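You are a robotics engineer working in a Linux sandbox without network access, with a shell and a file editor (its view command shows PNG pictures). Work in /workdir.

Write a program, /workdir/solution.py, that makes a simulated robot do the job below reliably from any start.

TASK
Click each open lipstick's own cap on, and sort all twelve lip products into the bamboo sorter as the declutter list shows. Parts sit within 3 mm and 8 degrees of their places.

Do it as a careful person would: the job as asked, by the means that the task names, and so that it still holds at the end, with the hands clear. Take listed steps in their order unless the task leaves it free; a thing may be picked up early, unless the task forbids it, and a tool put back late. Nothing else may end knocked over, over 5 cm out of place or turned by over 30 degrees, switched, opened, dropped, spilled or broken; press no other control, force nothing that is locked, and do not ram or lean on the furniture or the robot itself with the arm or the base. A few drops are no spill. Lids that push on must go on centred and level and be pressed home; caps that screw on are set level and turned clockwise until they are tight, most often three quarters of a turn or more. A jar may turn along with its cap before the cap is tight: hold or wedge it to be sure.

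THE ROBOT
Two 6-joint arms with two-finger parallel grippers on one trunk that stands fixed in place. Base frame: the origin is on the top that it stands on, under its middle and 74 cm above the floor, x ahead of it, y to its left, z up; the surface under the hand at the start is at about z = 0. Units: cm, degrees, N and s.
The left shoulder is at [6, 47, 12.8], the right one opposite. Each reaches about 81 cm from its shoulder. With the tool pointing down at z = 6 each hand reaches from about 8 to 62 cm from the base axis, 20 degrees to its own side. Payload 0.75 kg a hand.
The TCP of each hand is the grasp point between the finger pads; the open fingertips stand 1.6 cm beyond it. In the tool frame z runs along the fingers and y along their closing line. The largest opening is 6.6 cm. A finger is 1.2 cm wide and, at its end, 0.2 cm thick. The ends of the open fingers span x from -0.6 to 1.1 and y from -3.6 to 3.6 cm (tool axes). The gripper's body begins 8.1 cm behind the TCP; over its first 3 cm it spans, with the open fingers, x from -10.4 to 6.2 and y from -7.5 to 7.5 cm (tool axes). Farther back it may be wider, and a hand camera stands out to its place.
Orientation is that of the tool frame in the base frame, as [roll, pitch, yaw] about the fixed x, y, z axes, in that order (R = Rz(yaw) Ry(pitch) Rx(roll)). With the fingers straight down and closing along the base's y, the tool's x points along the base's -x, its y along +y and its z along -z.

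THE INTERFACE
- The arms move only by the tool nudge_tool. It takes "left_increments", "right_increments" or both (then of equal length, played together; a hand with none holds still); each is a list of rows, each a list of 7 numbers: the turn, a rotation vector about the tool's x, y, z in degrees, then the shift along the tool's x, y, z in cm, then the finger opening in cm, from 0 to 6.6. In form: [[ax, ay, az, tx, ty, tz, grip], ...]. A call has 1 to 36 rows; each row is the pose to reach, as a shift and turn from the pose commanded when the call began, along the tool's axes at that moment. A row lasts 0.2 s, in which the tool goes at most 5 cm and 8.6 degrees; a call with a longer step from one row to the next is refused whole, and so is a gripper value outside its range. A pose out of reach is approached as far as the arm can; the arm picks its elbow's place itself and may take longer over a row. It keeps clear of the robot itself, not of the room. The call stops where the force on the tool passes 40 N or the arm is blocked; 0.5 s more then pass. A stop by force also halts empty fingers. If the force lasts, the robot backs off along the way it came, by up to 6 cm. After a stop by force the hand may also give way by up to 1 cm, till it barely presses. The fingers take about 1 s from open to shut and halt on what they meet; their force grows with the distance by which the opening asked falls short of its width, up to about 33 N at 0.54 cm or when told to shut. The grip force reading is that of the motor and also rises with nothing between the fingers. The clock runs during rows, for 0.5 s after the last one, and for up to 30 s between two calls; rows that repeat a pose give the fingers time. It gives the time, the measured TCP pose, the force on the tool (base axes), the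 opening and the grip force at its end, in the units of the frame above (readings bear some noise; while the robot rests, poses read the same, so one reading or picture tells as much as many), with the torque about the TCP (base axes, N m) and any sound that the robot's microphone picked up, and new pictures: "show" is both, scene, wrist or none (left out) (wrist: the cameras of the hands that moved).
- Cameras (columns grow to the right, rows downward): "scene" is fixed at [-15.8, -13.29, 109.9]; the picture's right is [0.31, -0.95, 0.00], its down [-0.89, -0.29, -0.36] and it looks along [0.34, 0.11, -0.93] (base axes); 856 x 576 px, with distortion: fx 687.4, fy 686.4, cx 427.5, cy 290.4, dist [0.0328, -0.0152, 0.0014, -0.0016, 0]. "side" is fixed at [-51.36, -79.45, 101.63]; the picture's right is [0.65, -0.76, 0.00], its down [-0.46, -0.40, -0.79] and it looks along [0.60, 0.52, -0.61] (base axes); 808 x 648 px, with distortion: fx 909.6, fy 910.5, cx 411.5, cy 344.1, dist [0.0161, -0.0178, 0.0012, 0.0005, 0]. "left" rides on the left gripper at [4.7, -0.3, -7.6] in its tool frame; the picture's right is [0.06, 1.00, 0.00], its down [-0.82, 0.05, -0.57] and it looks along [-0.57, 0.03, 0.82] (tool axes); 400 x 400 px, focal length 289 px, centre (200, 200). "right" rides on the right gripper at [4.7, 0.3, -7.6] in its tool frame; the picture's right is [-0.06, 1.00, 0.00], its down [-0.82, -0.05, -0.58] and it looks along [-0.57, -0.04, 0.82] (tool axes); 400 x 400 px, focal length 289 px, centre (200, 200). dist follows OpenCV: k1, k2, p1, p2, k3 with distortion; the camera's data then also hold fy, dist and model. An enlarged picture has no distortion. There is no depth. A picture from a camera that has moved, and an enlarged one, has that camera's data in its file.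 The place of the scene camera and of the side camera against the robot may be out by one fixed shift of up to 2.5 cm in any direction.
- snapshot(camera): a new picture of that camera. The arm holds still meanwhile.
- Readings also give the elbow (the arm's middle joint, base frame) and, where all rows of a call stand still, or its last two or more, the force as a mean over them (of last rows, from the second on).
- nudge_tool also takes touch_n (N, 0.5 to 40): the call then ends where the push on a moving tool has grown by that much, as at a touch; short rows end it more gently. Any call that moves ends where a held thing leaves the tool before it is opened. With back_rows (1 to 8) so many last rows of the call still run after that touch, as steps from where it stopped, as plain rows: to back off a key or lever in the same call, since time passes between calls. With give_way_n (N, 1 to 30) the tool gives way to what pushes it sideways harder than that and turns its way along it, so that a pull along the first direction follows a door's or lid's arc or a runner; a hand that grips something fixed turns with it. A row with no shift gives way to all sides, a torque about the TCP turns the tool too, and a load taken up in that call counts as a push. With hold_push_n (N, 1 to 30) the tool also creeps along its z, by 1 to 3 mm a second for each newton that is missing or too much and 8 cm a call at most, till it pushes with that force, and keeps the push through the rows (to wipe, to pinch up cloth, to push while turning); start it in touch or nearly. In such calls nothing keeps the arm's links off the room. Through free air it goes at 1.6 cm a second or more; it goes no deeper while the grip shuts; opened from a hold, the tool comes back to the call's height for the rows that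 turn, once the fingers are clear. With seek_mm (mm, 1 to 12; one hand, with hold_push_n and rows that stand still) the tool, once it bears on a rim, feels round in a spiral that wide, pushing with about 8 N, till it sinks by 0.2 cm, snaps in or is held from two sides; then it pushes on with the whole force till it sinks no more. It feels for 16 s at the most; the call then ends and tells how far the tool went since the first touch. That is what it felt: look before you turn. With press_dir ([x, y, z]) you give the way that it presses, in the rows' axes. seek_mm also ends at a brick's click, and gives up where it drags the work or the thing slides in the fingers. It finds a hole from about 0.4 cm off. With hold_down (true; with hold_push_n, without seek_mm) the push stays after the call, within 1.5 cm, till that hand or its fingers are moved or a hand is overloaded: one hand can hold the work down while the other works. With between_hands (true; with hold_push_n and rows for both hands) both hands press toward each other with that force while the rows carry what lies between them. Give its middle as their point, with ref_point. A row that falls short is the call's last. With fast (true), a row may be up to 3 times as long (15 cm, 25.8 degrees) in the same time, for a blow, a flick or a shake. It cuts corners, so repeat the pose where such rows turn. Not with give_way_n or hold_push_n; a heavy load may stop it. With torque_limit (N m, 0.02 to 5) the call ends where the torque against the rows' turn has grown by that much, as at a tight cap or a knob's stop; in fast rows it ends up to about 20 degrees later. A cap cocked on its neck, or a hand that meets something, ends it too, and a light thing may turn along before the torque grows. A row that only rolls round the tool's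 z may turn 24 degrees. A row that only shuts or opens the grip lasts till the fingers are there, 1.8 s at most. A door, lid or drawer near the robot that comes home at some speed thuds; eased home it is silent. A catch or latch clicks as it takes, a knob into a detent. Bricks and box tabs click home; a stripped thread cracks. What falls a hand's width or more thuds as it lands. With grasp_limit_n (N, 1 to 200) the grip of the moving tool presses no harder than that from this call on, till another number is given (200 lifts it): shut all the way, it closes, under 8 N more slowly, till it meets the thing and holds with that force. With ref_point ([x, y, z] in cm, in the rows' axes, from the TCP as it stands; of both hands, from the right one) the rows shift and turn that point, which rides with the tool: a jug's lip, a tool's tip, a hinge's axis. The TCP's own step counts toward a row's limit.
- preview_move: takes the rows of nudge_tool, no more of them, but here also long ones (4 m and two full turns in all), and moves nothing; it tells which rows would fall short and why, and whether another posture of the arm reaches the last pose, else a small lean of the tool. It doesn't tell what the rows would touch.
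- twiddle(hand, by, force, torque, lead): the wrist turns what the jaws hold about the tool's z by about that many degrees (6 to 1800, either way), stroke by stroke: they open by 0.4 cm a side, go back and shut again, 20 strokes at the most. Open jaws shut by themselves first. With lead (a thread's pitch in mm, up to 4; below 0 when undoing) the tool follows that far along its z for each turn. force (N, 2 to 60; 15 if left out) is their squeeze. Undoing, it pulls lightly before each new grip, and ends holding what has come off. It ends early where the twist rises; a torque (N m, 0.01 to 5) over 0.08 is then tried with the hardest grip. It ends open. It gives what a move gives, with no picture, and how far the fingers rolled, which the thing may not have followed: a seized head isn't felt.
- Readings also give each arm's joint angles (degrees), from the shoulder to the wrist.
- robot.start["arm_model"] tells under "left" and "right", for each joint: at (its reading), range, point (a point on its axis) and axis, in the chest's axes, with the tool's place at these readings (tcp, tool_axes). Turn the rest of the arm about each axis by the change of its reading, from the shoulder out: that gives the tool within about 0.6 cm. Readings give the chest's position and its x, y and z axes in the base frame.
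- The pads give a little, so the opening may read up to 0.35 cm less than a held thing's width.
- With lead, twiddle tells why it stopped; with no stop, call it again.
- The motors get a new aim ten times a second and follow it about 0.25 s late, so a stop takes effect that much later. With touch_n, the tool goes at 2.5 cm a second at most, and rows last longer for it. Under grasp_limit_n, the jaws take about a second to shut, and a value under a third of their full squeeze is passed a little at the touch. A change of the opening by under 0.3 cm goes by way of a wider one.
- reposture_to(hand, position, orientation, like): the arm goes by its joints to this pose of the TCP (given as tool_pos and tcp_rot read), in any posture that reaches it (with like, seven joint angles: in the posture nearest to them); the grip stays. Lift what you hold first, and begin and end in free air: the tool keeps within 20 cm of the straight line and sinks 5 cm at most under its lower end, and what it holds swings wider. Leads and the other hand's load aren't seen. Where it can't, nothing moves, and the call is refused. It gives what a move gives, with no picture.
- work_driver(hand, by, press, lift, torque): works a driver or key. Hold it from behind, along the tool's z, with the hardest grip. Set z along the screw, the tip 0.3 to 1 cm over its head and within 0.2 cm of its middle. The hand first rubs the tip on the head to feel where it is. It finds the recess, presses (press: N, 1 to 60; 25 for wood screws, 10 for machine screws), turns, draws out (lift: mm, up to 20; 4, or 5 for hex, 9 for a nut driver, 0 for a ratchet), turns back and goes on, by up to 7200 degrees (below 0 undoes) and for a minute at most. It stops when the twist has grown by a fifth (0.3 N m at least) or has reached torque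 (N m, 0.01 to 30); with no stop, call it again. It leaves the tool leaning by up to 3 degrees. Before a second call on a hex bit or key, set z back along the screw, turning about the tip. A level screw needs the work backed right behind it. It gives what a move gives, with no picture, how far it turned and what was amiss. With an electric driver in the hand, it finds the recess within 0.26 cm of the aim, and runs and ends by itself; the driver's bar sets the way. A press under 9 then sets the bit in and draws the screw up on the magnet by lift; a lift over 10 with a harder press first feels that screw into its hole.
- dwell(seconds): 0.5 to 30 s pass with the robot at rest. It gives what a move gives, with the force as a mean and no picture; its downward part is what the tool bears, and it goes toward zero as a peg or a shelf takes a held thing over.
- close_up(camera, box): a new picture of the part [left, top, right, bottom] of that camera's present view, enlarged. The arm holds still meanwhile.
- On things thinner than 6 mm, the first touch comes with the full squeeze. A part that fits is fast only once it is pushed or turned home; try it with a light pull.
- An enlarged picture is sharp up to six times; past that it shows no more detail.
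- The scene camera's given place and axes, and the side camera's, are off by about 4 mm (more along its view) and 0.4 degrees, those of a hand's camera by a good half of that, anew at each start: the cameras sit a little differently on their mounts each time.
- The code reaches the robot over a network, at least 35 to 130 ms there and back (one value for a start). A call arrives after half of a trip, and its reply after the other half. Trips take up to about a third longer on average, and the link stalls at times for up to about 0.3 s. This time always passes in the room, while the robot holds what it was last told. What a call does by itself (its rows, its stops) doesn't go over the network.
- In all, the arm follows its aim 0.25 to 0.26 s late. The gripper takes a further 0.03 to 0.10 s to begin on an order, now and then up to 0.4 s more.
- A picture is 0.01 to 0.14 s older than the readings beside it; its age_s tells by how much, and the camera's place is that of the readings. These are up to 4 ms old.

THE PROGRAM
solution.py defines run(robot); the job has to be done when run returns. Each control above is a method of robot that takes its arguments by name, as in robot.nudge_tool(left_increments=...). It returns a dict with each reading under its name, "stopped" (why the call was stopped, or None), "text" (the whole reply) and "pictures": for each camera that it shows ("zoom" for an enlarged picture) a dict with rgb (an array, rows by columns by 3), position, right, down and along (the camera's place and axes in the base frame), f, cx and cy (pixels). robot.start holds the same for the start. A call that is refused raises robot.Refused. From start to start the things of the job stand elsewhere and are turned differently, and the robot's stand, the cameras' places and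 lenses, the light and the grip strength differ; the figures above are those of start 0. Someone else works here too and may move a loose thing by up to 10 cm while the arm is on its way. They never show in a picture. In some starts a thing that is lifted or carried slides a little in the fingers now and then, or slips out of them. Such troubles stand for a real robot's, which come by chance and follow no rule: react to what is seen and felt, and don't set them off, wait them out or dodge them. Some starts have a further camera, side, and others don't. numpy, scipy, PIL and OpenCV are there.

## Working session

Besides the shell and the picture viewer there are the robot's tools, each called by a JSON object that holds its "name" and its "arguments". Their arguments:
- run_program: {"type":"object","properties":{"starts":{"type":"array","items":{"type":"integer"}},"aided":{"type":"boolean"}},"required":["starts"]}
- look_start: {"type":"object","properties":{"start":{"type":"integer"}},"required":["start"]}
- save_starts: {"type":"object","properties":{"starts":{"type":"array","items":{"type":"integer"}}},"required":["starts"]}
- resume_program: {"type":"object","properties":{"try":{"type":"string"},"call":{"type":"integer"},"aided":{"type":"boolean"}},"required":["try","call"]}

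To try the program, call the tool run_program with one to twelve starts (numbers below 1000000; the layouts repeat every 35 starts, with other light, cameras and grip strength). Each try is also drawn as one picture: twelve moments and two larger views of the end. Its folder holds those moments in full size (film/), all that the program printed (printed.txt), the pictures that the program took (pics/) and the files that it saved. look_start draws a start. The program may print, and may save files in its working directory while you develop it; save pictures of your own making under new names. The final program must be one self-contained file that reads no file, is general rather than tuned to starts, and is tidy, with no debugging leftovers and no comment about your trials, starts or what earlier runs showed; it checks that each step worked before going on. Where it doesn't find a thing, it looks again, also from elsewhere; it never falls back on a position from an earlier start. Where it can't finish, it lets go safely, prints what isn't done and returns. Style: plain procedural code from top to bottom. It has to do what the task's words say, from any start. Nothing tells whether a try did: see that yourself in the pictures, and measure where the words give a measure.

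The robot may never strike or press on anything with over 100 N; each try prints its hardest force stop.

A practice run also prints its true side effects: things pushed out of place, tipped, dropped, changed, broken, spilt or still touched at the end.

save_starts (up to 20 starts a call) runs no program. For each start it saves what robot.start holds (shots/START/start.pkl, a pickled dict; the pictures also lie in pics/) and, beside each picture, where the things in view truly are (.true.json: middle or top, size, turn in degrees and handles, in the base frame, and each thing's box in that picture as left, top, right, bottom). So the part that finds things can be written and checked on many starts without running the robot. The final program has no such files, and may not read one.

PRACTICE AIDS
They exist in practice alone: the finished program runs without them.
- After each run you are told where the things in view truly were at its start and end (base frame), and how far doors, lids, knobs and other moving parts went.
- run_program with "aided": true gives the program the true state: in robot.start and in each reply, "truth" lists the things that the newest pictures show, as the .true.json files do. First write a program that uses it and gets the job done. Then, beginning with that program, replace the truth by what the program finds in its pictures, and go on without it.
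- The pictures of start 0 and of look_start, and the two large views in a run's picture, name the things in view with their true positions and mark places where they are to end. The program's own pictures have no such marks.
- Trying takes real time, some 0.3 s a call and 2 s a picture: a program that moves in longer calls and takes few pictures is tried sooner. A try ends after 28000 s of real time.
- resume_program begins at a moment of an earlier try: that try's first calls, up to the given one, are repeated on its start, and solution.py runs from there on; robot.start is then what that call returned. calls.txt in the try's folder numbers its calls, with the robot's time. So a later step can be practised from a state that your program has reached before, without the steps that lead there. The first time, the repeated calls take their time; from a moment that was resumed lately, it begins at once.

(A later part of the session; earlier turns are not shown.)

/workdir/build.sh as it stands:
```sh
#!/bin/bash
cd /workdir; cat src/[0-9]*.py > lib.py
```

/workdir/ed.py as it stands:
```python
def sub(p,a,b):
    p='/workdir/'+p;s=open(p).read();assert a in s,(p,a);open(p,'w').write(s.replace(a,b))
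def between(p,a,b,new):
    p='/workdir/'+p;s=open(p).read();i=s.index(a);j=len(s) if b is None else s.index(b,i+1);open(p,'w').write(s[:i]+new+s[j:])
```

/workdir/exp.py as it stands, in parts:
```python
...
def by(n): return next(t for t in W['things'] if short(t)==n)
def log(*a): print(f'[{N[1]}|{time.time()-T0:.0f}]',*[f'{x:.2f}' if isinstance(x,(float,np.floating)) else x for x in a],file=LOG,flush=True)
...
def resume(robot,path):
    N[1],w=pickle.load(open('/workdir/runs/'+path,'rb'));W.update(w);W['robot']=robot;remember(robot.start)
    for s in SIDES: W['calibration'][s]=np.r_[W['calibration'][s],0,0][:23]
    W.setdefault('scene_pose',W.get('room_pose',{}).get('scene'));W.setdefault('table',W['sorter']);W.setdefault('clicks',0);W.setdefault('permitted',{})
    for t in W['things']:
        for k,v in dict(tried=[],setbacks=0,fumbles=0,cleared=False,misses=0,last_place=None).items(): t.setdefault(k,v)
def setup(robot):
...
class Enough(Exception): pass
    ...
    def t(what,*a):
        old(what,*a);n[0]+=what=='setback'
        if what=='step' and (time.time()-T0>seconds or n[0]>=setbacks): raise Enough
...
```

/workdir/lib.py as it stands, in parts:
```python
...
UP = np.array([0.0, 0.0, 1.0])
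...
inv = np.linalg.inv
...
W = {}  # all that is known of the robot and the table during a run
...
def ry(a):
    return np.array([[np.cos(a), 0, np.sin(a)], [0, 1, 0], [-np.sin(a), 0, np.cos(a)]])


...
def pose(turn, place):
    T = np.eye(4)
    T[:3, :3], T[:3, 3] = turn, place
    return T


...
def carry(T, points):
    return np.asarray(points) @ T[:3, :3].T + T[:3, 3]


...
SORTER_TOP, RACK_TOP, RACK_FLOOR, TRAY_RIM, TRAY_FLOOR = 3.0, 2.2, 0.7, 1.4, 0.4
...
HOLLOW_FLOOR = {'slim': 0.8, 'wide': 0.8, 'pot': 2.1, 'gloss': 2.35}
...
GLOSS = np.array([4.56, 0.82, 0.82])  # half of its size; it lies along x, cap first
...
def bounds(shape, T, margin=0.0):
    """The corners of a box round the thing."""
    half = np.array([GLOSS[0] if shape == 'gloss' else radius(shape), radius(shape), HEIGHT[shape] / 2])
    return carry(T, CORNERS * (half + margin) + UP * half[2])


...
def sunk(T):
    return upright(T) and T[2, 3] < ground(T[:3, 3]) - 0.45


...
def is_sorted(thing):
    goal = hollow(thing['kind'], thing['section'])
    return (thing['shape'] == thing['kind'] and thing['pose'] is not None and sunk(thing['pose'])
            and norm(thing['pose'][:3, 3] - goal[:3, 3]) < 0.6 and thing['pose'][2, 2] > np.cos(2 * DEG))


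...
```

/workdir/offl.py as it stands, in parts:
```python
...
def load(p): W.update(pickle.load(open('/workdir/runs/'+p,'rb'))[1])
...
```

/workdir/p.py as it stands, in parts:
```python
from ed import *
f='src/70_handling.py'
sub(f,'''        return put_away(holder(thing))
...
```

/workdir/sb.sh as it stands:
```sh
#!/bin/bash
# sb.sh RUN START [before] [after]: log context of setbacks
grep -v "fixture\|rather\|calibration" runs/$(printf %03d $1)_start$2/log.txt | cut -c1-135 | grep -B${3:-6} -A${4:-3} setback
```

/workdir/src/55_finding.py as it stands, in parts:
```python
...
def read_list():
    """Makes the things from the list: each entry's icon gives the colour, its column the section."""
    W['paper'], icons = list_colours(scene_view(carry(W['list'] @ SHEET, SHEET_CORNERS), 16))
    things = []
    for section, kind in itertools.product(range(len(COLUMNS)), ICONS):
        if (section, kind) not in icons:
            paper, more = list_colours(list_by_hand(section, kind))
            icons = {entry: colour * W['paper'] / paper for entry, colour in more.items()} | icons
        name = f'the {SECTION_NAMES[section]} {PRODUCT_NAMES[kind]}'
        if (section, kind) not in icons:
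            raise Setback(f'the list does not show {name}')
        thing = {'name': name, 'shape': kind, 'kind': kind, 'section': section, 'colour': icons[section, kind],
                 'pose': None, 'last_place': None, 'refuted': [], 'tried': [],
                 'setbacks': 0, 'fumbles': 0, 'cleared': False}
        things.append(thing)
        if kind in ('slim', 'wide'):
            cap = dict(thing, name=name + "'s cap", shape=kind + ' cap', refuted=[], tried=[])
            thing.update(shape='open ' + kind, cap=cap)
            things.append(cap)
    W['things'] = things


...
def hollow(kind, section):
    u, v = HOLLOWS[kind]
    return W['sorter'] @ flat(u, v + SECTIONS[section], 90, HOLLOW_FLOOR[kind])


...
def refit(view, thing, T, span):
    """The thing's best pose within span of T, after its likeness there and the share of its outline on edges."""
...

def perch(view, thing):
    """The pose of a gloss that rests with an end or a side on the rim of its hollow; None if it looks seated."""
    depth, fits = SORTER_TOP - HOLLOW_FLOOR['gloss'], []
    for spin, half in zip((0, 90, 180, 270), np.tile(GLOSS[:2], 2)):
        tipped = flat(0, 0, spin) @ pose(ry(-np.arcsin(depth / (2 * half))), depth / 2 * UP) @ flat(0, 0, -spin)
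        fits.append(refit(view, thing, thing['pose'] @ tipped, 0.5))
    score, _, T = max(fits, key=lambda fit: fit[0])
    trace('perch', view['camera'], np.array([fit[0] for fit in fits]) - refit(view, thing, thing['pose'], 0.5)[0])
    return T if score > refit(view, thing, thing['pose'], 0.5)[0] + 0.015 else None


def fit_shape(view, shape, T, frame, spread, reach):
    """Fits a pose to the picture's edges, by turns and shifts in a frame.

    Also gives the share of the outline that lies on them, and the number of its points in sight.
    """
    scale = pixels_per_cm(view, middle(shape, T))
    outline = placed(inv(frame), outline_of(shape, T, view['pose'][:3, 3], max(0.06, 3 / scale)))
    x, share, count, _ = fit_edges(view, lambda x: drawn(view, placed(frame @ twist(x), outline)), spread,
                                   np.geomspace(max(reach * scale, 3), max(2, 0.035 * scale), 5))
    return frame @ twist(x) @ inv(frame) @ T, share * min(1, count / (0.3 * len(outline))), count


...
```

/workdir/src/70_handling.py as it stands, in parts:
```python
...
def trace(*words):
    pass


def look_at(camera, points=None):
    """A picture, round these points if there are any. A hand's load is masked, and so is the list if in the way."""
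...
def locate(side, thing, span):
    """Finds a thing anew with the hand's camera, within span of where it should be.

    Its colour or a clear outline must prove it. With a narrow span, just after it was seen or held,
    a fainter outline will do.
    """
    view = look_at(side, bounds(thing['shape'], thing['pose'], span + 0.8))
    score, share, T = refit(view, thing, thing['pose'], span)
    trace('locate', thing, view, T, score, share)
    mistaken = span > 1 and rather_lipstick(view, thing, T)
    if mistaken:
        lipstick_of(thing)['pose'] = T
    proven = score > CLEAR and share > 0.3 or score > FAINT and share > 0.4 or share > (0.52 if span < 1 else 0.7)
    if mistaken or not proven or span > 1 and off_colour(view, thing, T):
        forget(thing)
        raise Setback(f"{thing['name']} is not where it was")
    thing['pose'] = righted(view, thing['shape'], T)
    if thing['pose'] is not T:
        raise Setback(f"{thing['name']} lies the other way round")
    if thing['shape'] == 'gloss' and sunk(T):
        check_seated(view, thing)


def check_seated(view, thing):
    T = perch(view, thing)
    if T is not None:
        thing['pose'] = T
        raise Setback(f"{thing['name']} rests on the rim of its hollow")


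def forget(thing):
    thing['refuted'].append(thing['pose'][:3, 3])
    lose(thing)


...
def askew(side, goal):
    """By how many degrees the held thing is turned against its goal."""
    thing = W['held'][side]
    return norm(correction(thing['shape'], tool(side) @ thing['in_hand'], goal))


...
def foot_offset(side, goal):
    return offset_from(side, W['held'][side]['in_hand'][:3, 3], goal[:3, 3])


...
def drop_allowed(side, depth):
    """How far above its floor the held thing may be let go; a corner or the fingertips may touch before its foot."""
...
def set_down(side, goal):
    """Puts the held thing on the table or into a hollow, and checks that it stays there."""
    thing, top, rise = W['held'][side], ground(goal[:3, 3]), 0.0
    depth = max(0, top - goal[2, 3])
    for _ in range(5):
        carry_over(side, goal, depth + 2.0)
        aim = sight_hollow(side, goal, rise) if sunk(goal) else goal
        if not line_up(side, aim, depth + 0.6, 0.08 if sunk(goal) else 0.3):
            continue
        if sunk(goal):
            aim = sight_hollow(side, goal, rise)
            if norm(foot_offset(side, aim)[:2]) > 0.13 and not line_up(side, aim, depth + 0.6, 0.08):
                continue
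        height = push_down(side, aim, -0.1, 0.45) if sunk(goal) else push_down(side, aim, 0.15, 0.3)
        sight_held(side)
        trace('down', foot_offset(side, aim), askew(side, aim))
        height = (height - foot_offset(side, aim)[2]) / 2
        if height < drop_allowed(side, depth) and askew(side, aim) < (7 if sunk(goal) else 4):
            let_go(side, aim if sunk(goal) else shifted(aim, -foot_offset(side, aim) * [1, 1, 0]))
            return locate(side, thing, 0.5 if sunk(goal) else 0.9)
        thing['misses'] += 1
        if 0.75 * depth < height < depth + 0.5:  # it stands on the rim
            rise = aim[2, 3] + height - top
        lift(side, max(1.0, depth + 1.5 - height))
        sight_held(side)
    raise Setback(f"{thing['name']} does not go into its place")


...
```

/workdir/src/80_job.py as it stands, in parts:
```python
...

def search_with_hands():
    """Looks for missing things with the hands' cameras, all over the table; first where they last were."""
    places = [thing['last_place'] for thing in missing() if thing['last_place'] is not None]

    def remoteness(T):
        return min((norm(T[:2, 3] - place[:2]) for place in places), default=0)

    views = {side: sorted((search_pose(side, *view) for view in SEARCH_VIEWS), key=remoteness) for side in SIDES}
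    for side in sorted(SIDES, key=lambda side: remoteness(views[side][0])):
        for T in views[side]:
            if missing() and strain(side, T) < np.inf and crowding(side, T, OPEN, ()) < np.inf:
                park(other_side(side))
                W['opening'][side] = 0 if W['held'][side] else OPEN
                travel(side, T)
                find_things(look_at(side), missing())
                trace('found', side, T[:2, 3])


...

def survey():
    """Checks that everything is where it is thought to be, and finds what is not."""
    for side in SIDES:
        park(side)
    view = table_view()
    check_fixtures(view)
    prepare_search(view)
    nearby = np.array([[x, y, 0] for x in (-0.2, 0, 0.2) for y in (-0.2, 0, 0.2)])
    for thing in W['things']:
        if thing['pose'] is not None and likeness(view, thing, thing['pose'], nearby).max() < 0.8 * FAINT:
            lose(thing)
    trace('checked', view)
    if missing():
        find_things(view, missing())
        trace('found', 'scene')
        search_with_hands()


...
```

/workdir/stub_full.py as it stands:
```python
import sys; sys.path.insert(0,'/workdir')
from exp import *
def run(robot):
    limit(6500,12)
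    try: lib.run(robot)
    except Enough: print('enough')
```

View /workdir/v/a.png

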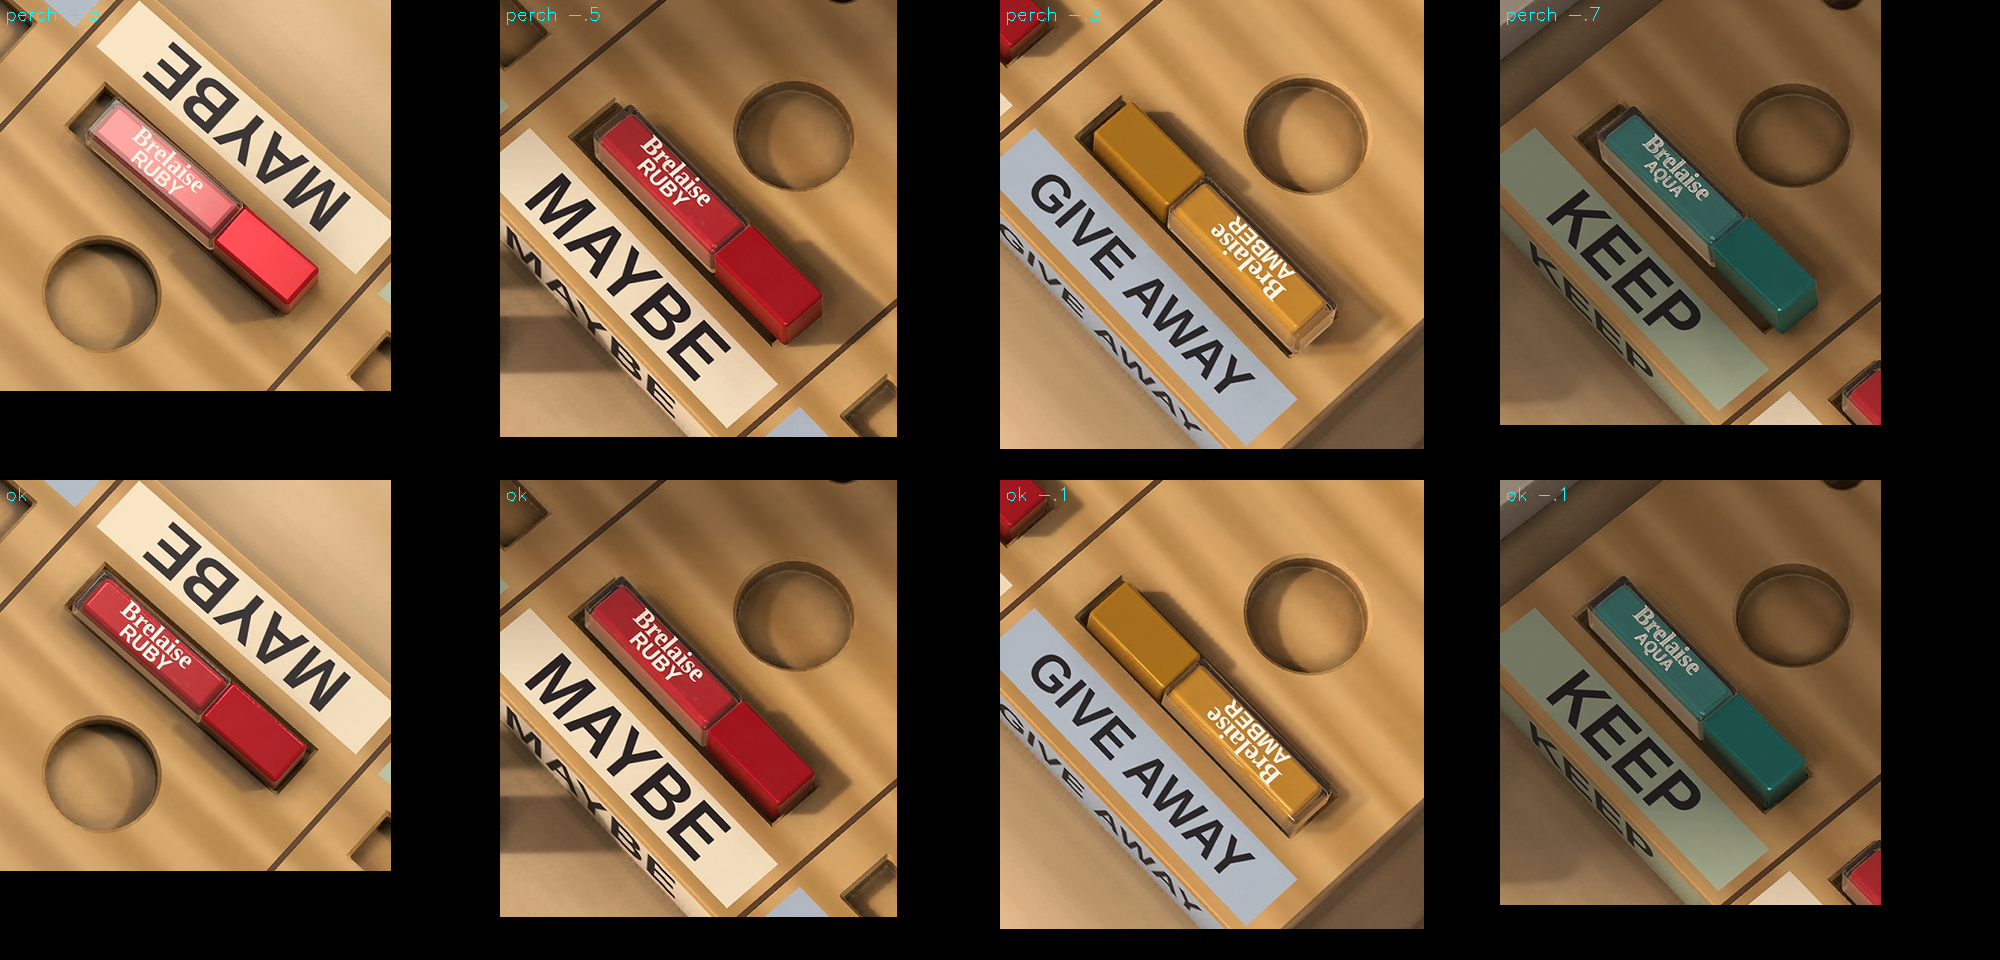

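```bash
cd /workdir && export OMP_NUM_THREADS=1 OPENBLAS_NUM_THREADS=1; python3 - <<'E'
from ed import sub,between
between('src/55_finding.py','def perch(view','def fit_shape(view','')
between('src/70_handling.py',"    if thing['shape'] == 'gloss' and sunk(T):\n        check_seated",'\n\ndef forget(','')
sub('src/80_job.py','''def survey():''','''def check_seated(gloss):
    """A gloss that is not well centred in its hollow may rest on the rim. It is then noted so, to be placed again."""
    seat = hollow('gloss', gloss['section'])
    T = refit(look_at('scene', bounds('gloss', seat, 1.8)), gloss, seat, 1.0)[2]
    along, across, _ = carry(inv(T), seat[:3, 3])
    trace('seated', gloss['name'], along, across)
    if max(abs(along), 0.8 * abs(across)) > 0.17 + 0.03 * gloss['reseated']:
        rise = (SORTER_TOP - HOLLOW_FLOOR['gloss']) * np.clip(abs(along) / 0.3, 0.55, 1)
        gloss['pose'] = T @ pose(ry(np.copysign(rise / 2 / GLOSS[0], along)), rise / 2 * UP)
        gloss['reseated'] += 1


def survey():''')
sub('src/80_job.py','''        search_with_hands()
''','''        search_with_hands()
    for thing in W['things']:
        if thing['shape'] == 'gloss' and is_sorted(thing):
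            check_seated(thing)
''')
sub('src/55_finding.py',"'fumbles': 0, 'cleared': False}","'fumbles': 0, 'reseated': 0, 'cleared': False}")
sub('src/70_handling.py','''        if height < drop_allowed(side, depth) and askew(side, aim) < (7 if sunk(goal) else 4):
''','''        overhanging = thing['shape'] == 'gloss' and abs(foot_offset(side, aim) @ aim[:3, 0]) > 0.27
        if height < drop_allowed(side, depth) and askew(side, aim) < (7 if sunk(goal) else 4) and not overhanging:
''')
sub('exp.py','misses=0,last_place=None','misses=0,last_place=None,reseated=0')
E
./build.sh; diff -r src_a.bak src | grep -v "^---" | grep -A12 -B3 "check_seated\|overhang" | head -70; sed -n '/^def locate/,/^def lose/p' src/70_handling.py; cat > t_seat.py <<'E'
from offl import *
import re
for s in (2115,2118):
    d=f'/workdir/runs/052_start{s}';L=open(d+'/log.txt').read().splitlines()
    for a,l in zip(L,L[1:]):
        if 'TRUTH' in a:
            load(f'052_start{s}/s0.pkl');n=int(l[1:].split('|')[0]);t=by(l.split()[2]);t['reseated']=0;t['pose']=hollow('gloss',t['section'])
            v=pickle.load(open(f'{d}/d/{n:04d}.pkl','rb'));v['log']=np.log(v['rgb'].astype(np.float32)+6);lib.look_at=lambda *a:v
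            check_seated(t);print('    ',re.search(r"centre': (\[.*?\])",a).group(1),is_sorted(t),t['pose'][:3,2],t['pose'][:3,3])
E
python3 t_seat.py | paste - -
```

```text
>                  carry(tool(side), hand_points(round(W['width'][side], 1)))[:, 2].min() - depth)
295c300,301
<         if height < drop_allowed(side, depth) and askew(side, aim) < (7 if sunk(goal) else 4):
>         overhanging = thing['shape'] == 'gloss' and abs(foot_offset(side, aim) @ aim[:3, 0]) > 0.27
>         if height < drop_allowed(side, depth) and askew(side, aim) < (7 if sunk(goal) else 4) and not overhanging:
323c329,330
<             lipstick.update(pose=shifted(lipstick['pose'], -foot_offset(side, seat) * [0.5, 0.5, 0]), shape=lipstick['kind'])
>             lipstick.update(pose=shifted(lipstick['pose'], -foot_offset(side, seat) * [0.5, 0.5, 0]),
>                             shape=lipstick['kind'])
370,372c377,378
<     plan = plan_move(thing, place, (lipstick,) if lipstick else ())
<     trace('plan', thing, *plan, place)
<     _, side, hold, start = plan
>     _, side, hold, start = plan_move(thing, place, (lipstick,) if lipstick else ())
>     trace('plan', thing, _, side, hold, start, place)
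diff -r src_a.bak/80_job.py src/80_job.py
7c7,8
--
<     """Looks for missing things with the hands' cameras, from above all parts of the table; first where they last were."""
>     """Looks for missing things with the hands' cameras, all over the table; first where they last were."""
105a107,118
> def check_seated(gloss):
>     """A gloss that is not well centred in its hollow may rest on the rim. It is then noted so, to be placed again."""
>     seat = hollow('gloss', gloss['section'])
>     T = refit(look_at('scene', bounds('gloss', seat, 1.8)), gloss, seat, 1.0)[2]
>     along, across, _ = carry(inv(T), seat[:3, 3])
>     trace('seated', gloss['name'], along, across)
>     if max(abs(along), 0.8 * abs(across)) > 0.17 + 0.03 * gloss['reseated']:
>         rise = (SORTER_TOP - HOLLOW_FLOOR['gloss']) * np.clip(abs(along) / 0.3, 0.55, 1)
>         gloss['pose'] = T @ pose(ry(np.copysign(rise / 2 / GLOSS[0], along)), rise / 2 * UP)
>         gloss['reseated'] += 1
> 
> 
121a135,137
>     for thing in W['things']:
>         if thing['shape'] == 'gloss' and is_sorted(thing):
>             check_seated(thing)
141c157
<     """Gets the arms out of view, finds the fixtures, calibrates the arms and reads the list. Tells whether that worked."""
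>     """Parks the arms, finds the fixtures, calibrates the arms and reads the list. Tells whether that worked."""
159c175,176
<     doubtful = [thing for thing in W['things'] if thing['pose'] is not None and not is_sorted(thing) and not thing['refuted']]
>     doubtful = [thing for thing in W['things']
>                 if thing['pose'] is not None and not is_sorted(thing) and not thing['refuted']]
200c217,218
<         print('Not done:', thing['name'], 'is not', 'sorted' if thing['shape'] == thing['kind'] else 'capped and not sorted')
>         print('Not done:', thing['name'], 'is not',
>               'sorted' if thing['shape'] == thing['kind'] else 'capped and not sorted')
def locate(side, thing, span):
    """Finds a thing anew with the hand's camera, within span of where it should be.

    Its colour or a clear outline must prove it. With a narrow span, just after it was seen or held,
    a fainter outline will do.
    """
    view = look_at(side, bounds(thing['shape'], thing['pose'], span + 0.8))
    score, share, T = refit(view, thing, thing['pose'], span)
    trace('locate', thing, view, T, score, share)
    mistaken = span > 1 and rather_lipstick(view, thing, T)
    if mistaken:
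        lipstick_of(thing)['pose'] = T
    proven = score > CLEAR and share > 0.3 or score > FAINT and share > 0.4 or share > (0.52 if span < 1 else 0.7)
    if mistaken or not proven or span > 1 and off_colour(view, thing, T):
        forget(thing)
        raise Setback(f"{thing['name']} is not where it was")
    thing['pose'] = righted(view, thing['shape'], T)
    if thing['pose'] is not T:
        raise Setback(f"{thing['name']} lies the other way round")


def forget(thing):
    thing['refuted'].append(thing['pose'][:3, 3])
    lose(thing)


def lose(thing):
[0|0] seated the MAYBE gloss -0.39 -0.07	     [25.6, -1.3, 3.5] False [-0.   -0.07  1.  ] [25.49 -1.4   2.68]
[0|0] seated the MAYBE gloss -0.39 -0.13	     [25.6, -1.3, 3.5] False [ 0.   -0.07  1.  ] [25.43 -1.4   2.67]
[0|0] seated the MAYBE gloss -0.03 0.11	     [25.7, -1.8, 3.2] True [0. 0. 1.] [25.56 -1.79  2.35]
[0|1] seated the MAYBE gloss -0.07 0.01	     [25.7, -1.7, 3.2] True [0. 0. 1.] [25.56 -1.79  2.35]
[0|1] seated the GIVE AWAY gloss -0.08 0.06	     [25.5, -14.7, 3.2] True [0. 0. 1.] [ 25.56 -14.59   2.35]
[0|1] seated the GIVE AWAY gloss 0.05 0.10	     [25.5, -14.6, 3.2] True [0. 0. 1.] [ 25.56 -14.59   2.35]
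[0|1] seated the GIVE AWAY gloss -0.06 -0.01	     [25.6, -14.7, 3.2] True [0. 0. 1.] [ 25.56 -14.59   2.35]
[0|1] seated the GIVE AWAY gloss 0.09 -0.00	     [25.6, -14.6, 3.2] True [0. 0. 1.] [ 25.56 -14.59   2.35]
[0|1] seated the KEEP gloss 0.11 -0.02	     [25.6, 10.9, 3.2] True [0. 0. 1.] [25.56 11.01  2.35]
[0|2] seated the KEEP gloss 0.11 -0.02	     [25.6, 10.9, 3.2] True [0. 0. 1.] [25.56 11.01  2.35]
[0|2] seated the KEEP gloss -0.04 0.01	     [25.6, 11.0, 3.2] True [0. 0. 1.] [25.56 11.01  2.35]
[0|2] seated the MAYBE gloss 0.10 -0.07	     [30.7, 3.3, 3.2] True [0. 0. 1.] [30.55  3.23  2.35]
[0|2] seated the MAYBE gloss -0.38 -0.19	     [30.7, 2.7, 3.5] False [-0.    0.07  1.  ] [30.74  2.85  2.67]
[0|2] seated the MAYBE gloss -0.14 -0.11	     [30.7, 3.1, 3.2] True [0. 0. 1.] [30.55  3.23  2.35]
[0|2] seated the MAYBE gloss -0.10 -0.03	     [30.6, 3.1, 3.2] True [0. 0. 1.] [30.55  3.23  2.35]
[0|3] seated the GIVE AWAY gloss 0.13 -0.03	     [30.5, -9.7, 3.2] True [0. 0. 1.] [30.55 -9.57  2.35]
[0|3] seated the GIVE AWAY gloss -0.04 -0.07	     [30.5, -9.5, 3.2] True [0. 0. 1.] [30.55 -9.57  2.35]
[0|3] seated the GIVE AWAY gloss 0.21 0.07	     [30.6, -9.9, 3.5] False [-0.    0.05  1.  ] [30.63 -9.78  2.58]
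[0|3] seated the GIVE AWAY gloss 0.21 0.07	     [30.6, -9.9, 3.5] False [-0.    0.05  1.  ] [30.62 -9.78  2.58]
[0|3] seated the KEEP gloss -0.41 -0.24	     [30.7, 15.3, 3.5] False [-0.    0.07  1.  ] [30.8  15.62  2.68]
[0|3] seated the KEEP gloss 0.09 -0.02	     [30.6, 16.1, 3.2] True [0. 0. 1.] [30.55 16.03  2.35]
[0|4] seated the KEEP gloss -0.14 -0.12	     [30.7, 15.9, 3.2] True [0. 0. 1.] [30.55 16.03  2.35]
```

```bash
cd /workdir && python3 mkfinal.py && cp stub_full.py solution.py
```

```text
undefined set() lines 2219 long 0
```

{"name": "run_program", "arguments": {"starts": [2125,2127,2128,2129]}}

```text
start 2125: the program ran to its end; ended at 957 s after 680 calls; force stops 0; side effects: none; picture: runs/053_start2125/film.png
truly, at the start (base frame, cm): slim wine lipstick middle [40.6, 33.4, 4.8], turned -90.0 degrees; slim sand lipstick middle [40.6, 42.6, 4.8], turned -90.0 degrees; slim tangerine lipstick middle [35.4, 38.0, 4.8], turned -90.0 degrees; toffee lipstick middle [42.9, 52.1, 3.4], turned 97.0 degrees; magenta lipstick middle [46.4, 5.5, 3.4], turned -118.0 degrees; grape lipstick middle [23.7, 36.5, 3.4], turned -166.0 degrees; lemon balm pot middle [56.0, -35.2, 1.2], turned -37.0 degrees; blueberry balm pot middle [54.7, -45.4, 1.2], turned 101.0 degrees; lime balm pot middle [42.6, -31.0, 1.6], turned -23.0 degrees; square aqua gloss middle [36.7, -28.5, 1.3], turned 94.0 degrees; square ruby gloss middle [22.7, -40.0, 0.9], turned -83.0 degrees; square amber gloss middle [22.3, -27.7, 0.9], turned -74.0 degrees; slim wine lipstick cap middle [46.7, 32.3, 2.1], turned 149.0 degrees; slim sand lipstick cap middle [32.7, 46.4, 2.1], turned -107.0 degrees; slim tangerine lipstick cap middle [37.5, 48.5, 2.1],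 turned -90.0 degrees; toffee lipstick cap middle [49.5, 27.2, 1.9], turned 136.0 degrees
truly, at the end (base frame, cm): slim wine lipstick middle [40.0, 19.0, 4.9], turned -108.0 degrees; slim sand lipstick middle [40.0, 6.2, 4.9], turned -133.0 degrees; slim tangerine lipstick middle [40.0, -6.7, 4.9], turned -132.0 degrees; toffee lipstick middle [40.0, 13.0, 4.2], turned 103.0 degrees; magenta lipstick middle [40.0, 0.2, 4.2], turned -124.0 degrees; grape lipstick middle [40.0, -12.6, 4.2], turned 116.0 degrees; lemon balm pot middle [35.0, 15.9, 3.3], turned 54.0 degrees; blueberry balm pot middle [35.0, 3.2, 3.3], turned 130.0 degrees; lime balm pot middle [35.1, -9.6, 3.3], turned -65.0 degrees; square aqua gloss middle [30.7, 15.9, 3.2], turned 90.0 degrees; square ruby gloss middle [30.6, 3.3, 3.2], turned -90.0 degrees; square amber gloss middle [30.7, -9.6, 3.2], turned -90.0 degrees; slim wine lipstick cap middle [40.0, 19.0, 7.5], turned 131.0 degrees; slim sand lipstick cap middle [40.0, 6.2, 7.5], turned -163.0 degrees; slim tangerine lipstick cap middle [40.0, -6.7, 7.5], turned -157.0 degrees; toffee lipstick cap middle [40.0, 13.0, 6.2], turned 106.0 degrees
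All six caps are on and all twelve products are in the sorter.

start 2127: the program ran to its end; ended at 955 s after 673 calls; force stops 0; side effects: none; picture: runs/053_start2127/film.png
truly, at the start (base frame, cm): slim wine lipstick middle [29.8, 33.7, 4.8], turned -88.0 degrees; slim sand lipstick middle [29.5, 42.9, 4.8], turned -88.0 degrees; slim tangerine lipstick middle [24.4, 38.1, 4.8], turned -88.0 degrees; toffee lipstick middle [43.5, 37.5, 3.4], turned -125.0 degrees; magenta lipstick middle [10.3, 30.4, 3.4], turned 46.0 degrees; grape lipstick middle [36.9, 48.7, 3.4], turned 48.0 degrees; lemon balm pot middle [10.2, -14.0, 1.2], turned -3.0 degrees; blueberry balm pot middle [25.8, -36.9, 1.6], turned -103.0 degrees; lime balm pot middle [31.5, -33.6, 1.6], turned -86.0 degrees; square aqua gloss middle [27.8, -24.6, 1.3], turned 39.0 degrees; square ruby gloss middle [41.7, -41.2, 0.9], turned -67.0 degrees; square amber gloss middle [2.7, -20.9, 0.9], turned -105.0 degrees; slim wine lipstick cap middle [14.2, 26.4, 2.1], turned -144.0 degrees; slim sand lipstick cap middle [34.4, 31.8, 2.1], turned 136.0 degrees; slim tangerine lipstick cap middle [14.1, 31.2, 2.1], turned 99.0 degrees; toffee lipstick cap middle [37.9, 29.7, 1.9], turned 18.0 degrees
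truly, at the end (base frame, cm): slim wine lipstick middle [30.1, 19.0, 4.9], turned -109.0 degrees; slim sand lipstick middle [30.1, 6.2, 4.9], turned -145.0 degrees; slim tangerine lipstick middle [30.0, -6.6, 4.9], turned -134.0 degrees; toffee lipstick middle [30.1, 13.0, 4.2], turned -167.0 degrees; magenta lipstick middle [30.0, 0.2, 4.2], turned -55.0 degrees; grape lipstick middle [30.1, -12.6, 4.2], turned -18.0 degrees; lemon balm pot middle [25.1, 15.9, 3.3], turned 39.0 degrees; blueberry balm pot middle [25.0, 3.1, 3.3], turned -122.0 degrees; lime balm pot middle [25.0, -9.6, 3.3], turned -43.0 degrees; square aqua gloss middle [20.6, 15.9, 3.2], turned 90.0 degrees; square ruby gloss middle [20.6, 3.3, 3.2], turned 90.0 degrees; square amber gloss middle [20.6, -9.5, 3.2], turned -90.0 degrees; slim wine lipstick cap middle [30.1, 19.0, 7.5], turned -127.0 degrees; slim sand lipstick cap middle [30.1, 6.2, 7.5], turned 93.0 degrees; slim tangerine lipstick cap middle [30.0, -6.6, 7.5], turned -172.0 degrees; toffee lipstick cap middle [30.1, 13.0, 6.2], turned -13.0 degrees
Setback: the KEEP gloss cannot be brought to its place as it is held
All six caps are on and all twelve products are in the sorter.

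start 2128: the program ran to its end; ended at 999 s after 749 calls; force stops 0; side effects: none; picture: runs/053_start2128/film.png
truly, at the start (base frame, cm): slim wine lipstick middle [40.6, 33.4, 4.8], turned -90.0 degrees; slim sand lipstick middle [40.6, 42.6, 4.8], turned -90.0 degrees; slim tangerine lipstick middle [35.4, 38.0, 4.8], turned -90.0 degrees; toffee lipstick middle [22.5, 39.6, 3.4], turned -90.0 degrees; magenta lipstick middle [10.2, 7.4, 3.4], turned 158.0 degrees; grape lipstick middle [46.1, 8.8, 3.4], turned -62.0 degrees; lemon balm pot middle [31.3, -27.4, 1.6], turned 106.0 degrees; blueberry balm pot middle [32.1, -50.3, 1.2], turned 75.0 degrees; lime balm pot middle [21.6, -33.0, 1.2], turned -168.0 degrees; square aqua gloss middle [56.2, -29.2, 0.9], turned 27.0 degrees; square ruby gloss middle [39.4, -29.7, 1.3], turned -141.0 degrees; square amber gloss middle [7.6, -14.8, 0.9], turned -129.0 degrees; slim wine lipstick cap middle [50.4, 32.2, 2.1], turned -128.0 degrees; slim sand lipstick cap middle [45.5, 38.1, 2.1], turned 96.0 degrees; slim tangerine lipstick cap middle [45.0, 18.5, 2.1], turned 99.0 degrees; toffee lipstick cap middle [45.6, 42.9, 1.9], turned -66.0 degrees
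truly, at the end (base frame, cm): slim wine lipstick middle [40.0, 19.0, 4.9], turned -109.0 degrees; slim sand lipstick middle [40.1, 6.2, 4.9], turned -133.0 degrees; slim tangerine lipstick middle [40.1, -6.6, 4.9], turned -131.0 degrees; toffee lipstick middle [40.1, 13.0, 4.2], turned -108.0 degrees; magenta lipstick middle [40.0, 0.2, 4.2], turned -171.0 degrees; grape lipstick middle [40.0, -12.6, 4.2], turned -69.0 degrees; lemon balm pot middle [35.0, 16.1, 3.3], turned -176.0 degrees; blueberry balm pot middle [35.0, 3.3, 3.3], turned 128.0 degrees; lime balm pot middle [35.0, -9.6, 3.3], turned -175.0 degrees; square aqua gloss middle [30.7, 15.9, 3.2], turned 90.0 degrees; square ruby gloss middle [30.6, 3.2, 3.2], turned -90.0 degrees; square amber gloss middle [30.6, -9.5, 3.2], turned -90.0 degrees; slim wine lipstick cap middle [40.0, 19.0, 7.5], turned -147.0 degrees; slim sand lipstick cap middle [40.1, 6.2, 7.5], turned 65.0 degrees; slim tangerine lipstick cap middle [40.1, -6.6, 7.5], turned 46.0 degrees; toffee lipstick cap middle [40.1, 13.0, 6.2], turned -107.0 degrees
Setback: the KEEP balm pot is not where it was
All six caps are on and all twelve products are in the sorter.

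start 2129: the program ran to its end; ended at 1726 s after 1056 calls; force stops 0; side effects: none; picture: runs/053_start2129/film.png
truly, at the start (base frame, cm): slim wine lipstick middle [42.0, 33.4, 4.8], turned -82.0 degrees; slim sand lipstick middle [40.8, 42.5, 4.8], turned -82.0 degrees; slim tangerine lipstick middle [36.2, 37.2, 4.8], turned -82.0 degrees; toffee lipstick middle [16.7, 19.0, 3.4], turned 129.0 degrees; magenta lipstick middle [21.5, 15.6, 3.4], turned -152.0 degrees; grape lipstick middle [22.2, 42.5, 3.4], turned -142.0 degrees; lemon balm pot middle [36.2, -49.8, 1.2], turned 91.0 degrees; blueberry balm pot middle [27.3, -43.8, 1.2], turned 130.0 degrees; lime balm pot middle [48.9, -43.7, 1.2], turned 45.0 degrees; square aqua gloss middle [9.2, -5.9, 0.9], turned 0.0 degrees; square ruby gloss middle [51.8, -33.4, 0.9], turned -2.0 degrees; square amber gloss middle [31.3, -31.4, 1.3], turned -144.0 degrees; slim wine lipstick cap middle [49.7, 29.6, 2.1], turned -88.0 degrees; slim sand lipstick cap middle [23.9, 46.3, 2.1], turned -14.0 degrees; slim tangerine lipstick cap middle [26.4, 36.4, 2.1], turned 109.0 degrees; toffee lipstick cap middle [39.0, 52.5, 1.9], turned 97.0 degrees
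truly, at the end (base frame, cm): slim wine lipstick middle [39.9, 19.0, 4.9], turned -109.0 degrees; slim sand lipstick middle [46.8, 42.5, 0.7], turned 28.0 degrees; slim tangerine lipstick middle [40.0, -6.6, 4.9], turned -119.0 degrees; toffee lipstick middle [40.0, 13.1, 4.2], turned 159.0 degrees; magenta lipstick middle [40.0, 0.2, 4.2], turned -171.0 degrees; grape lipstick middle [40.0, -12.6, 4.2], turned 128.0 degrees; lemon balm pot middle [35.1, 15.9, 3.3], turned -143.0 degrees; blueberry balm pot middle [35.1, 3.3, 3.3], turned 124.0 degrees; lime balm pot middle [35.2, -9.6, 3.3], turned 63.0 degrees; square aqua gloss middle [30.6, 15.9, 3.2], turned -90.0 degrees; square ruby gloss middle [30.5, 3.3, 3.2], turned 90.0 degrees; square amber gloss middle [30.7, -9.4, 3.2], turned -90.0 degrees; slim wine lipstick cap middle [39.9, 19.0, 7.5], turned -131.0 degrees; slim sand lipstick cap middle [20.0, 5.8, 0.7], turned 143.0 degrees; slim tangerine lipstick cap middle [40.0, -6.6, 7.5], turned 80.0 degrees; toffee lipstick cap middle [40.0, 13.1, 6.2], turned 102.0 degrees
Setback: the MAYBE slim lipstick is not where it was
Setback: the MAYBE slim lipstick's cap is not where it was
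Setback: the MAYBE slim lipstick's cap is not where it was
Setback: the MAYBE slim lipstick is not where it was
Setback: the MAYBE slim lipstick is not where it was
Setback: the GIVE AWAY gloss is not where it was
Not done: the MAYBE slim lipstick is not capped and not sorted
```

```bash
cd /workdir && cp final.py solution.py; grep -H seated runs/053*/log.txt | cut -c1-120
```

```text
runs/053_start2125/log.txt:[678|1519] seated the KEEP gloss 0.14 0.10
runs/053_start2125/log.txt:[679|1522] seated the MAYBE gloss 0.13 -0.08
runs/053_start2125/log.txt:[680|1525] seated the GIVE AWAY gloss -0.02 -0.20
runs/053_start2127/log.txt:[631|1423] seated the KEEP gloss 0.10 0.05
runs/053_start2127/log.txt:[632|1425] seated the MAYBE gloss -0.14 0.01
runs/053_start2127/log.txt:[633|1427] seated the GIVE AWAY gloss 0.19 -0.07
runs/053_start2127/log.txt:[671|1530] seated the KEEP gloss 0.09 0.05
runs/053_start2127/log.txt:[672|1533] seated the MAYBE gloss -0.14 0.00
runs/053_start2127/log.txt:[673|1535] seated the GIVE AWAY gloss 0.19 -0.04
runs/053_start2128/log.txt:[449|1009] seated the KEEP gloss 0.14 0.13
runs/053_start2128/log.txt:[450|1011] seated the MAYBE gloss 0.08 0.00
runs/053_start2128/log.txt:[451|1012] seated the GIVE AWAY gloss 0.02 -0.06
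runs/053_start2128/log.txt:[747|1639] seated the KEEP gloss -0.02 0.17
runs/053_start2128/log.txt:[748|1641] seated the MAYBE gloss 0.08 -0.00
runs/053_start2128/log.txt:[749|1643] seated the GIVE AWAY gloss 0.02 -0.06
runs/053_start2129/log.txt:[634|1781] seated the KEEP gloss -0.08 -0.05
runs/053_start2129/log.txt:[635|1783] seated the MAYBE gloss -0.02 -0.04
runs/053_start2129/log.txt:[1053|2687] seated the KEEP gloss -0.09 -0.05
runs/053_start2129/log.txt:[1054|2689] seated the MAYBE gloss -0.01 -0.06
runs/053_start2129/log.txt:[1055|2691] seated the GIVE AWAY gloss 0.12 -0.14
```

```bash
cd /workdir && cmp final.py solution.py; ./sb.sh 53 2129 8 6 | cut -c1-220 | head -150
```

```text
[190|455] push [-0.2  -0.   -0.06] 0.10
[191|457] push [-0.13  0.01  0.22] 0.03
[192|459] push [-0.07 -0.04  0.43] 0.04
[193|461] push [-0.02 -0.01  0.7 ] 0.00
[195|467] held sandC 0.61 0.70 change [-1.02 -0.74  0.16 -0.23 -0.06  0.04]
[197|472] held sandC 0.61 0.75 change [ 0.37 -0.18  0.3   0.11  0.03 -0.33]
[197|472] askew [ 0.25 -0.64 -0.  ]
[198|473] locate sand 0.29 0.47 [41.14 42.21  0.7 ] moved [ 0.33 -0.24  0.  ]
[198|473] setback the MAYBE slim lipstick is not where it was
[201|477] held sandC 0.61 0.85 change [-0.4   0.32 -0.14  0.06  0.02 -0.1 ]
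[213|506] checked sand:NONE sandC:held
[213|507] found scene sand:NONE sandC:held
[215|521] found left [46.57 36.13] sand:NONE sandC:held
[217|532] found left [29.64 42.83] sand:NONE sandC:held
[219|542] found left [22.97 30.03] sand:NONE sandC:held
--
[245|695] held sandC 0.57 0.81 change [ 0.04  0.54  0.    0.    0.   -0.09]
[245|695] lined up [ 0.16  0.07 -0.08] 0.89
[246|696] push [ 0.11  0.18 -0.25] 0.00
[247|697] push [0.09 0.13 0.05] 0.00
[248|699] push [0.02 0.09 0.25] 0.02
[249|700] held sandC 0.56 0.80 change [ 0.16 -0.05  0.09 -0.13 -0.01  0.32]
[249|700] down [0.04 0.07 0.59] 0.89
[252|705] locate sandC 0.09 0.23 [18.42  3.55 -0.  ] moved [-0.05 -0.39 -0.  ]
[252|705] setback the MAYBE slim lipstick's cap is not where it was
[267|739] checked sand:NONE sandC:NONE
[268|749] borne sandC 0.40 0.57 [20.42  6.25 -0.  ] 
[268|749] found scene sand:NONE
[270|756] found left [46.57 36.13] sand:NONE
[272|762] found left [29.64 42.83] sand:NONE
[274|770] found left [22.97 30.03] sand:NONE
--
[375|997] push [-0.01  0.09 -0.85] 0.00
[376|998] push [ 0.03  0.1  -0.32] 0.00
[377|999] push [0.03 0.15 0.04] 0.00
[378|1000] !! nudge_tool None snap
[378|1000] push [-0.06  0.17  0.13] 0.12
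[381|1003] locate grape 0.83 0.73 [22.17 42.33  0.  ] moved [-0.04 -0.05 -0.  ]
[381|1003] == plan sandC 0.31 left tilt 12.00 heading -72.00 [20.47  6.12  4.46] -> [21.5 -0.5  0. ]
[383|1007] locate sandC 0.09 0.12 [21.47  7.64 -0.  ] moved [ 1.05  1.39 -0.  ]
[383|1007] setback the MAYBE slim lipstick's cap is not where it was
[397|1025] checked sand:NONE sandC:NONE
[397|1029] found scene sand:NONE sandC:NONE
[400|1039] borne sandC 0.27 0.29 [43.55 20.36 -0.  ] 
[400|1039] found left [46.57 36.13] sand:NONE sandC:NONE
[403|1049] borne sandC 0.28 0.40 [21.95 17.26 -0.  ] 
[403|1049] found left [9.49 7.15] sand:NONE sandC:NONE
--
[419|1093] found right [ 9.49 -7.15] sand:L sandC:NONE
[421|1098] found right [ 33.   -14.83] sand:L sandC:NONE
[423|1103] found right [  8.09 -23.09] sand:L sandC:NONE
[425|1110] found right [ 22.97 -30.03] sand:L sandC:NONE
[427|1115] found right [ 46.57 -36.13] sand:L sandC:NONE
[429|1121] found right [ 29.64 -42.83] sand:L sandC:NONE
[429|1122] == plan sand 2.37 left tilt 62.00 heading -126.90 [18.83  4.    1.72] -> [21.5  8.5  0. ]
[432|1134] locate sand 0.28 0.41 [21.24  7.16  0.69] moved [-0.04 -0.11 -0.  ]
[432|1134] setback the MAYBE slim lipstick is not where it was
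[446|1157] checked sand:NONE sandC:NONE
[447|1165] borne sand 0.34 0.39 [19.68  5.25 -0.  ] 
[447|1165] found scene sand:NONE sandC:NONE
[450|1177] borne sandC 0.29 0.38 [21.87 17.27 -0.  ] 
[450|1177] found left [9.49 7.15] sand:NONE sandC:NONE
[452|1183] found left [33.   14.83] sand:NONE sandC:NONE
--
[460|1212] found left [29.64 42.83] sand:L sandC:NONE
[463|1219] borne sandC 0.26 0.24 [43.47 20.65 -0.  ] 
[464|1219] borne sandC 0.42 0.32 [42.1  17.61  0.69] lying
[464|1219] found left [46.57 36.13] sand:L sandC:NONE
[469|1234] borne sandC 0.39 0.53 [19.51  5.36 -0.  ] 
[469|1234] found right [ 9.49 -7.15] sand:L
[469|1235] == plan sand 3.79 left tilt 56.00 heading -125.40 [42.91 26.87  3.83] -> [12.5  5.5  0. ]
[473|1248] locate sand 0.12 0.26 [43.93 31.68  2.9 ] moved [-1.39  1.43 -0.  ]
[473|1248] setback the MAYBE slim lipstick is not where it was
[487|1274] checked sand:NONE
[487|1276] found scene sand:NONE
[489|1288] found left [46.57 36.13] sand:NONE
[491|1296] found left [33.   14.83] sand:NONE
[493|1306] found left [29.64 42.83] sand:NONE
[495|1315] found left [22.97 30.03] sand:NONE
--
[585|1611] push [ 0.03 -0.   -0.26] 0.00
[586|1612] push [ 0.01 -0.04 -0.08] 0.06
[587|1613] held ruby 0.63 0.74 change [ 0.36  1.93 -0.37  0.03  0.01 -0.15]
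[587|1613] down [ 0.01  0.03 -0.19] 3.26
[590|1620] locate ruby 0.74 0.74 [30.47  3.04  2.39] moved [-0.03 -0.03  0.  ]
[590|1620] == plan amber 0.05 right tilt 0.00 heading 35.33 [ 30.92 -31.97   2.9 ] -> [30.57 -9.81  2.35]
[592|1628] locate amber 0.76 0.69 [ 31.2  -31.72   0.4 ] moved [-0.09 -0.01 -0.  ]
[594|1631] locate amber 0.00 0.14 [ 30.83 -32.1    0.4 ] moved [-0.37 -0.38  0.  ]
[594|1631] setback the GIVE AWAY gloss is not where it was
[608|1659] checked sand:NONE amber:NONE
[608|1662] found scene sand:NONE
[610|1674] found left [46.57 36.13] sand:NONE
[612|1684] found left [33.   14.83] sand:NONE
[614|1694] found left [29.64 42.83] sand:NONE
[616|1704] found left [22.97 30.03] sand:NONE
```

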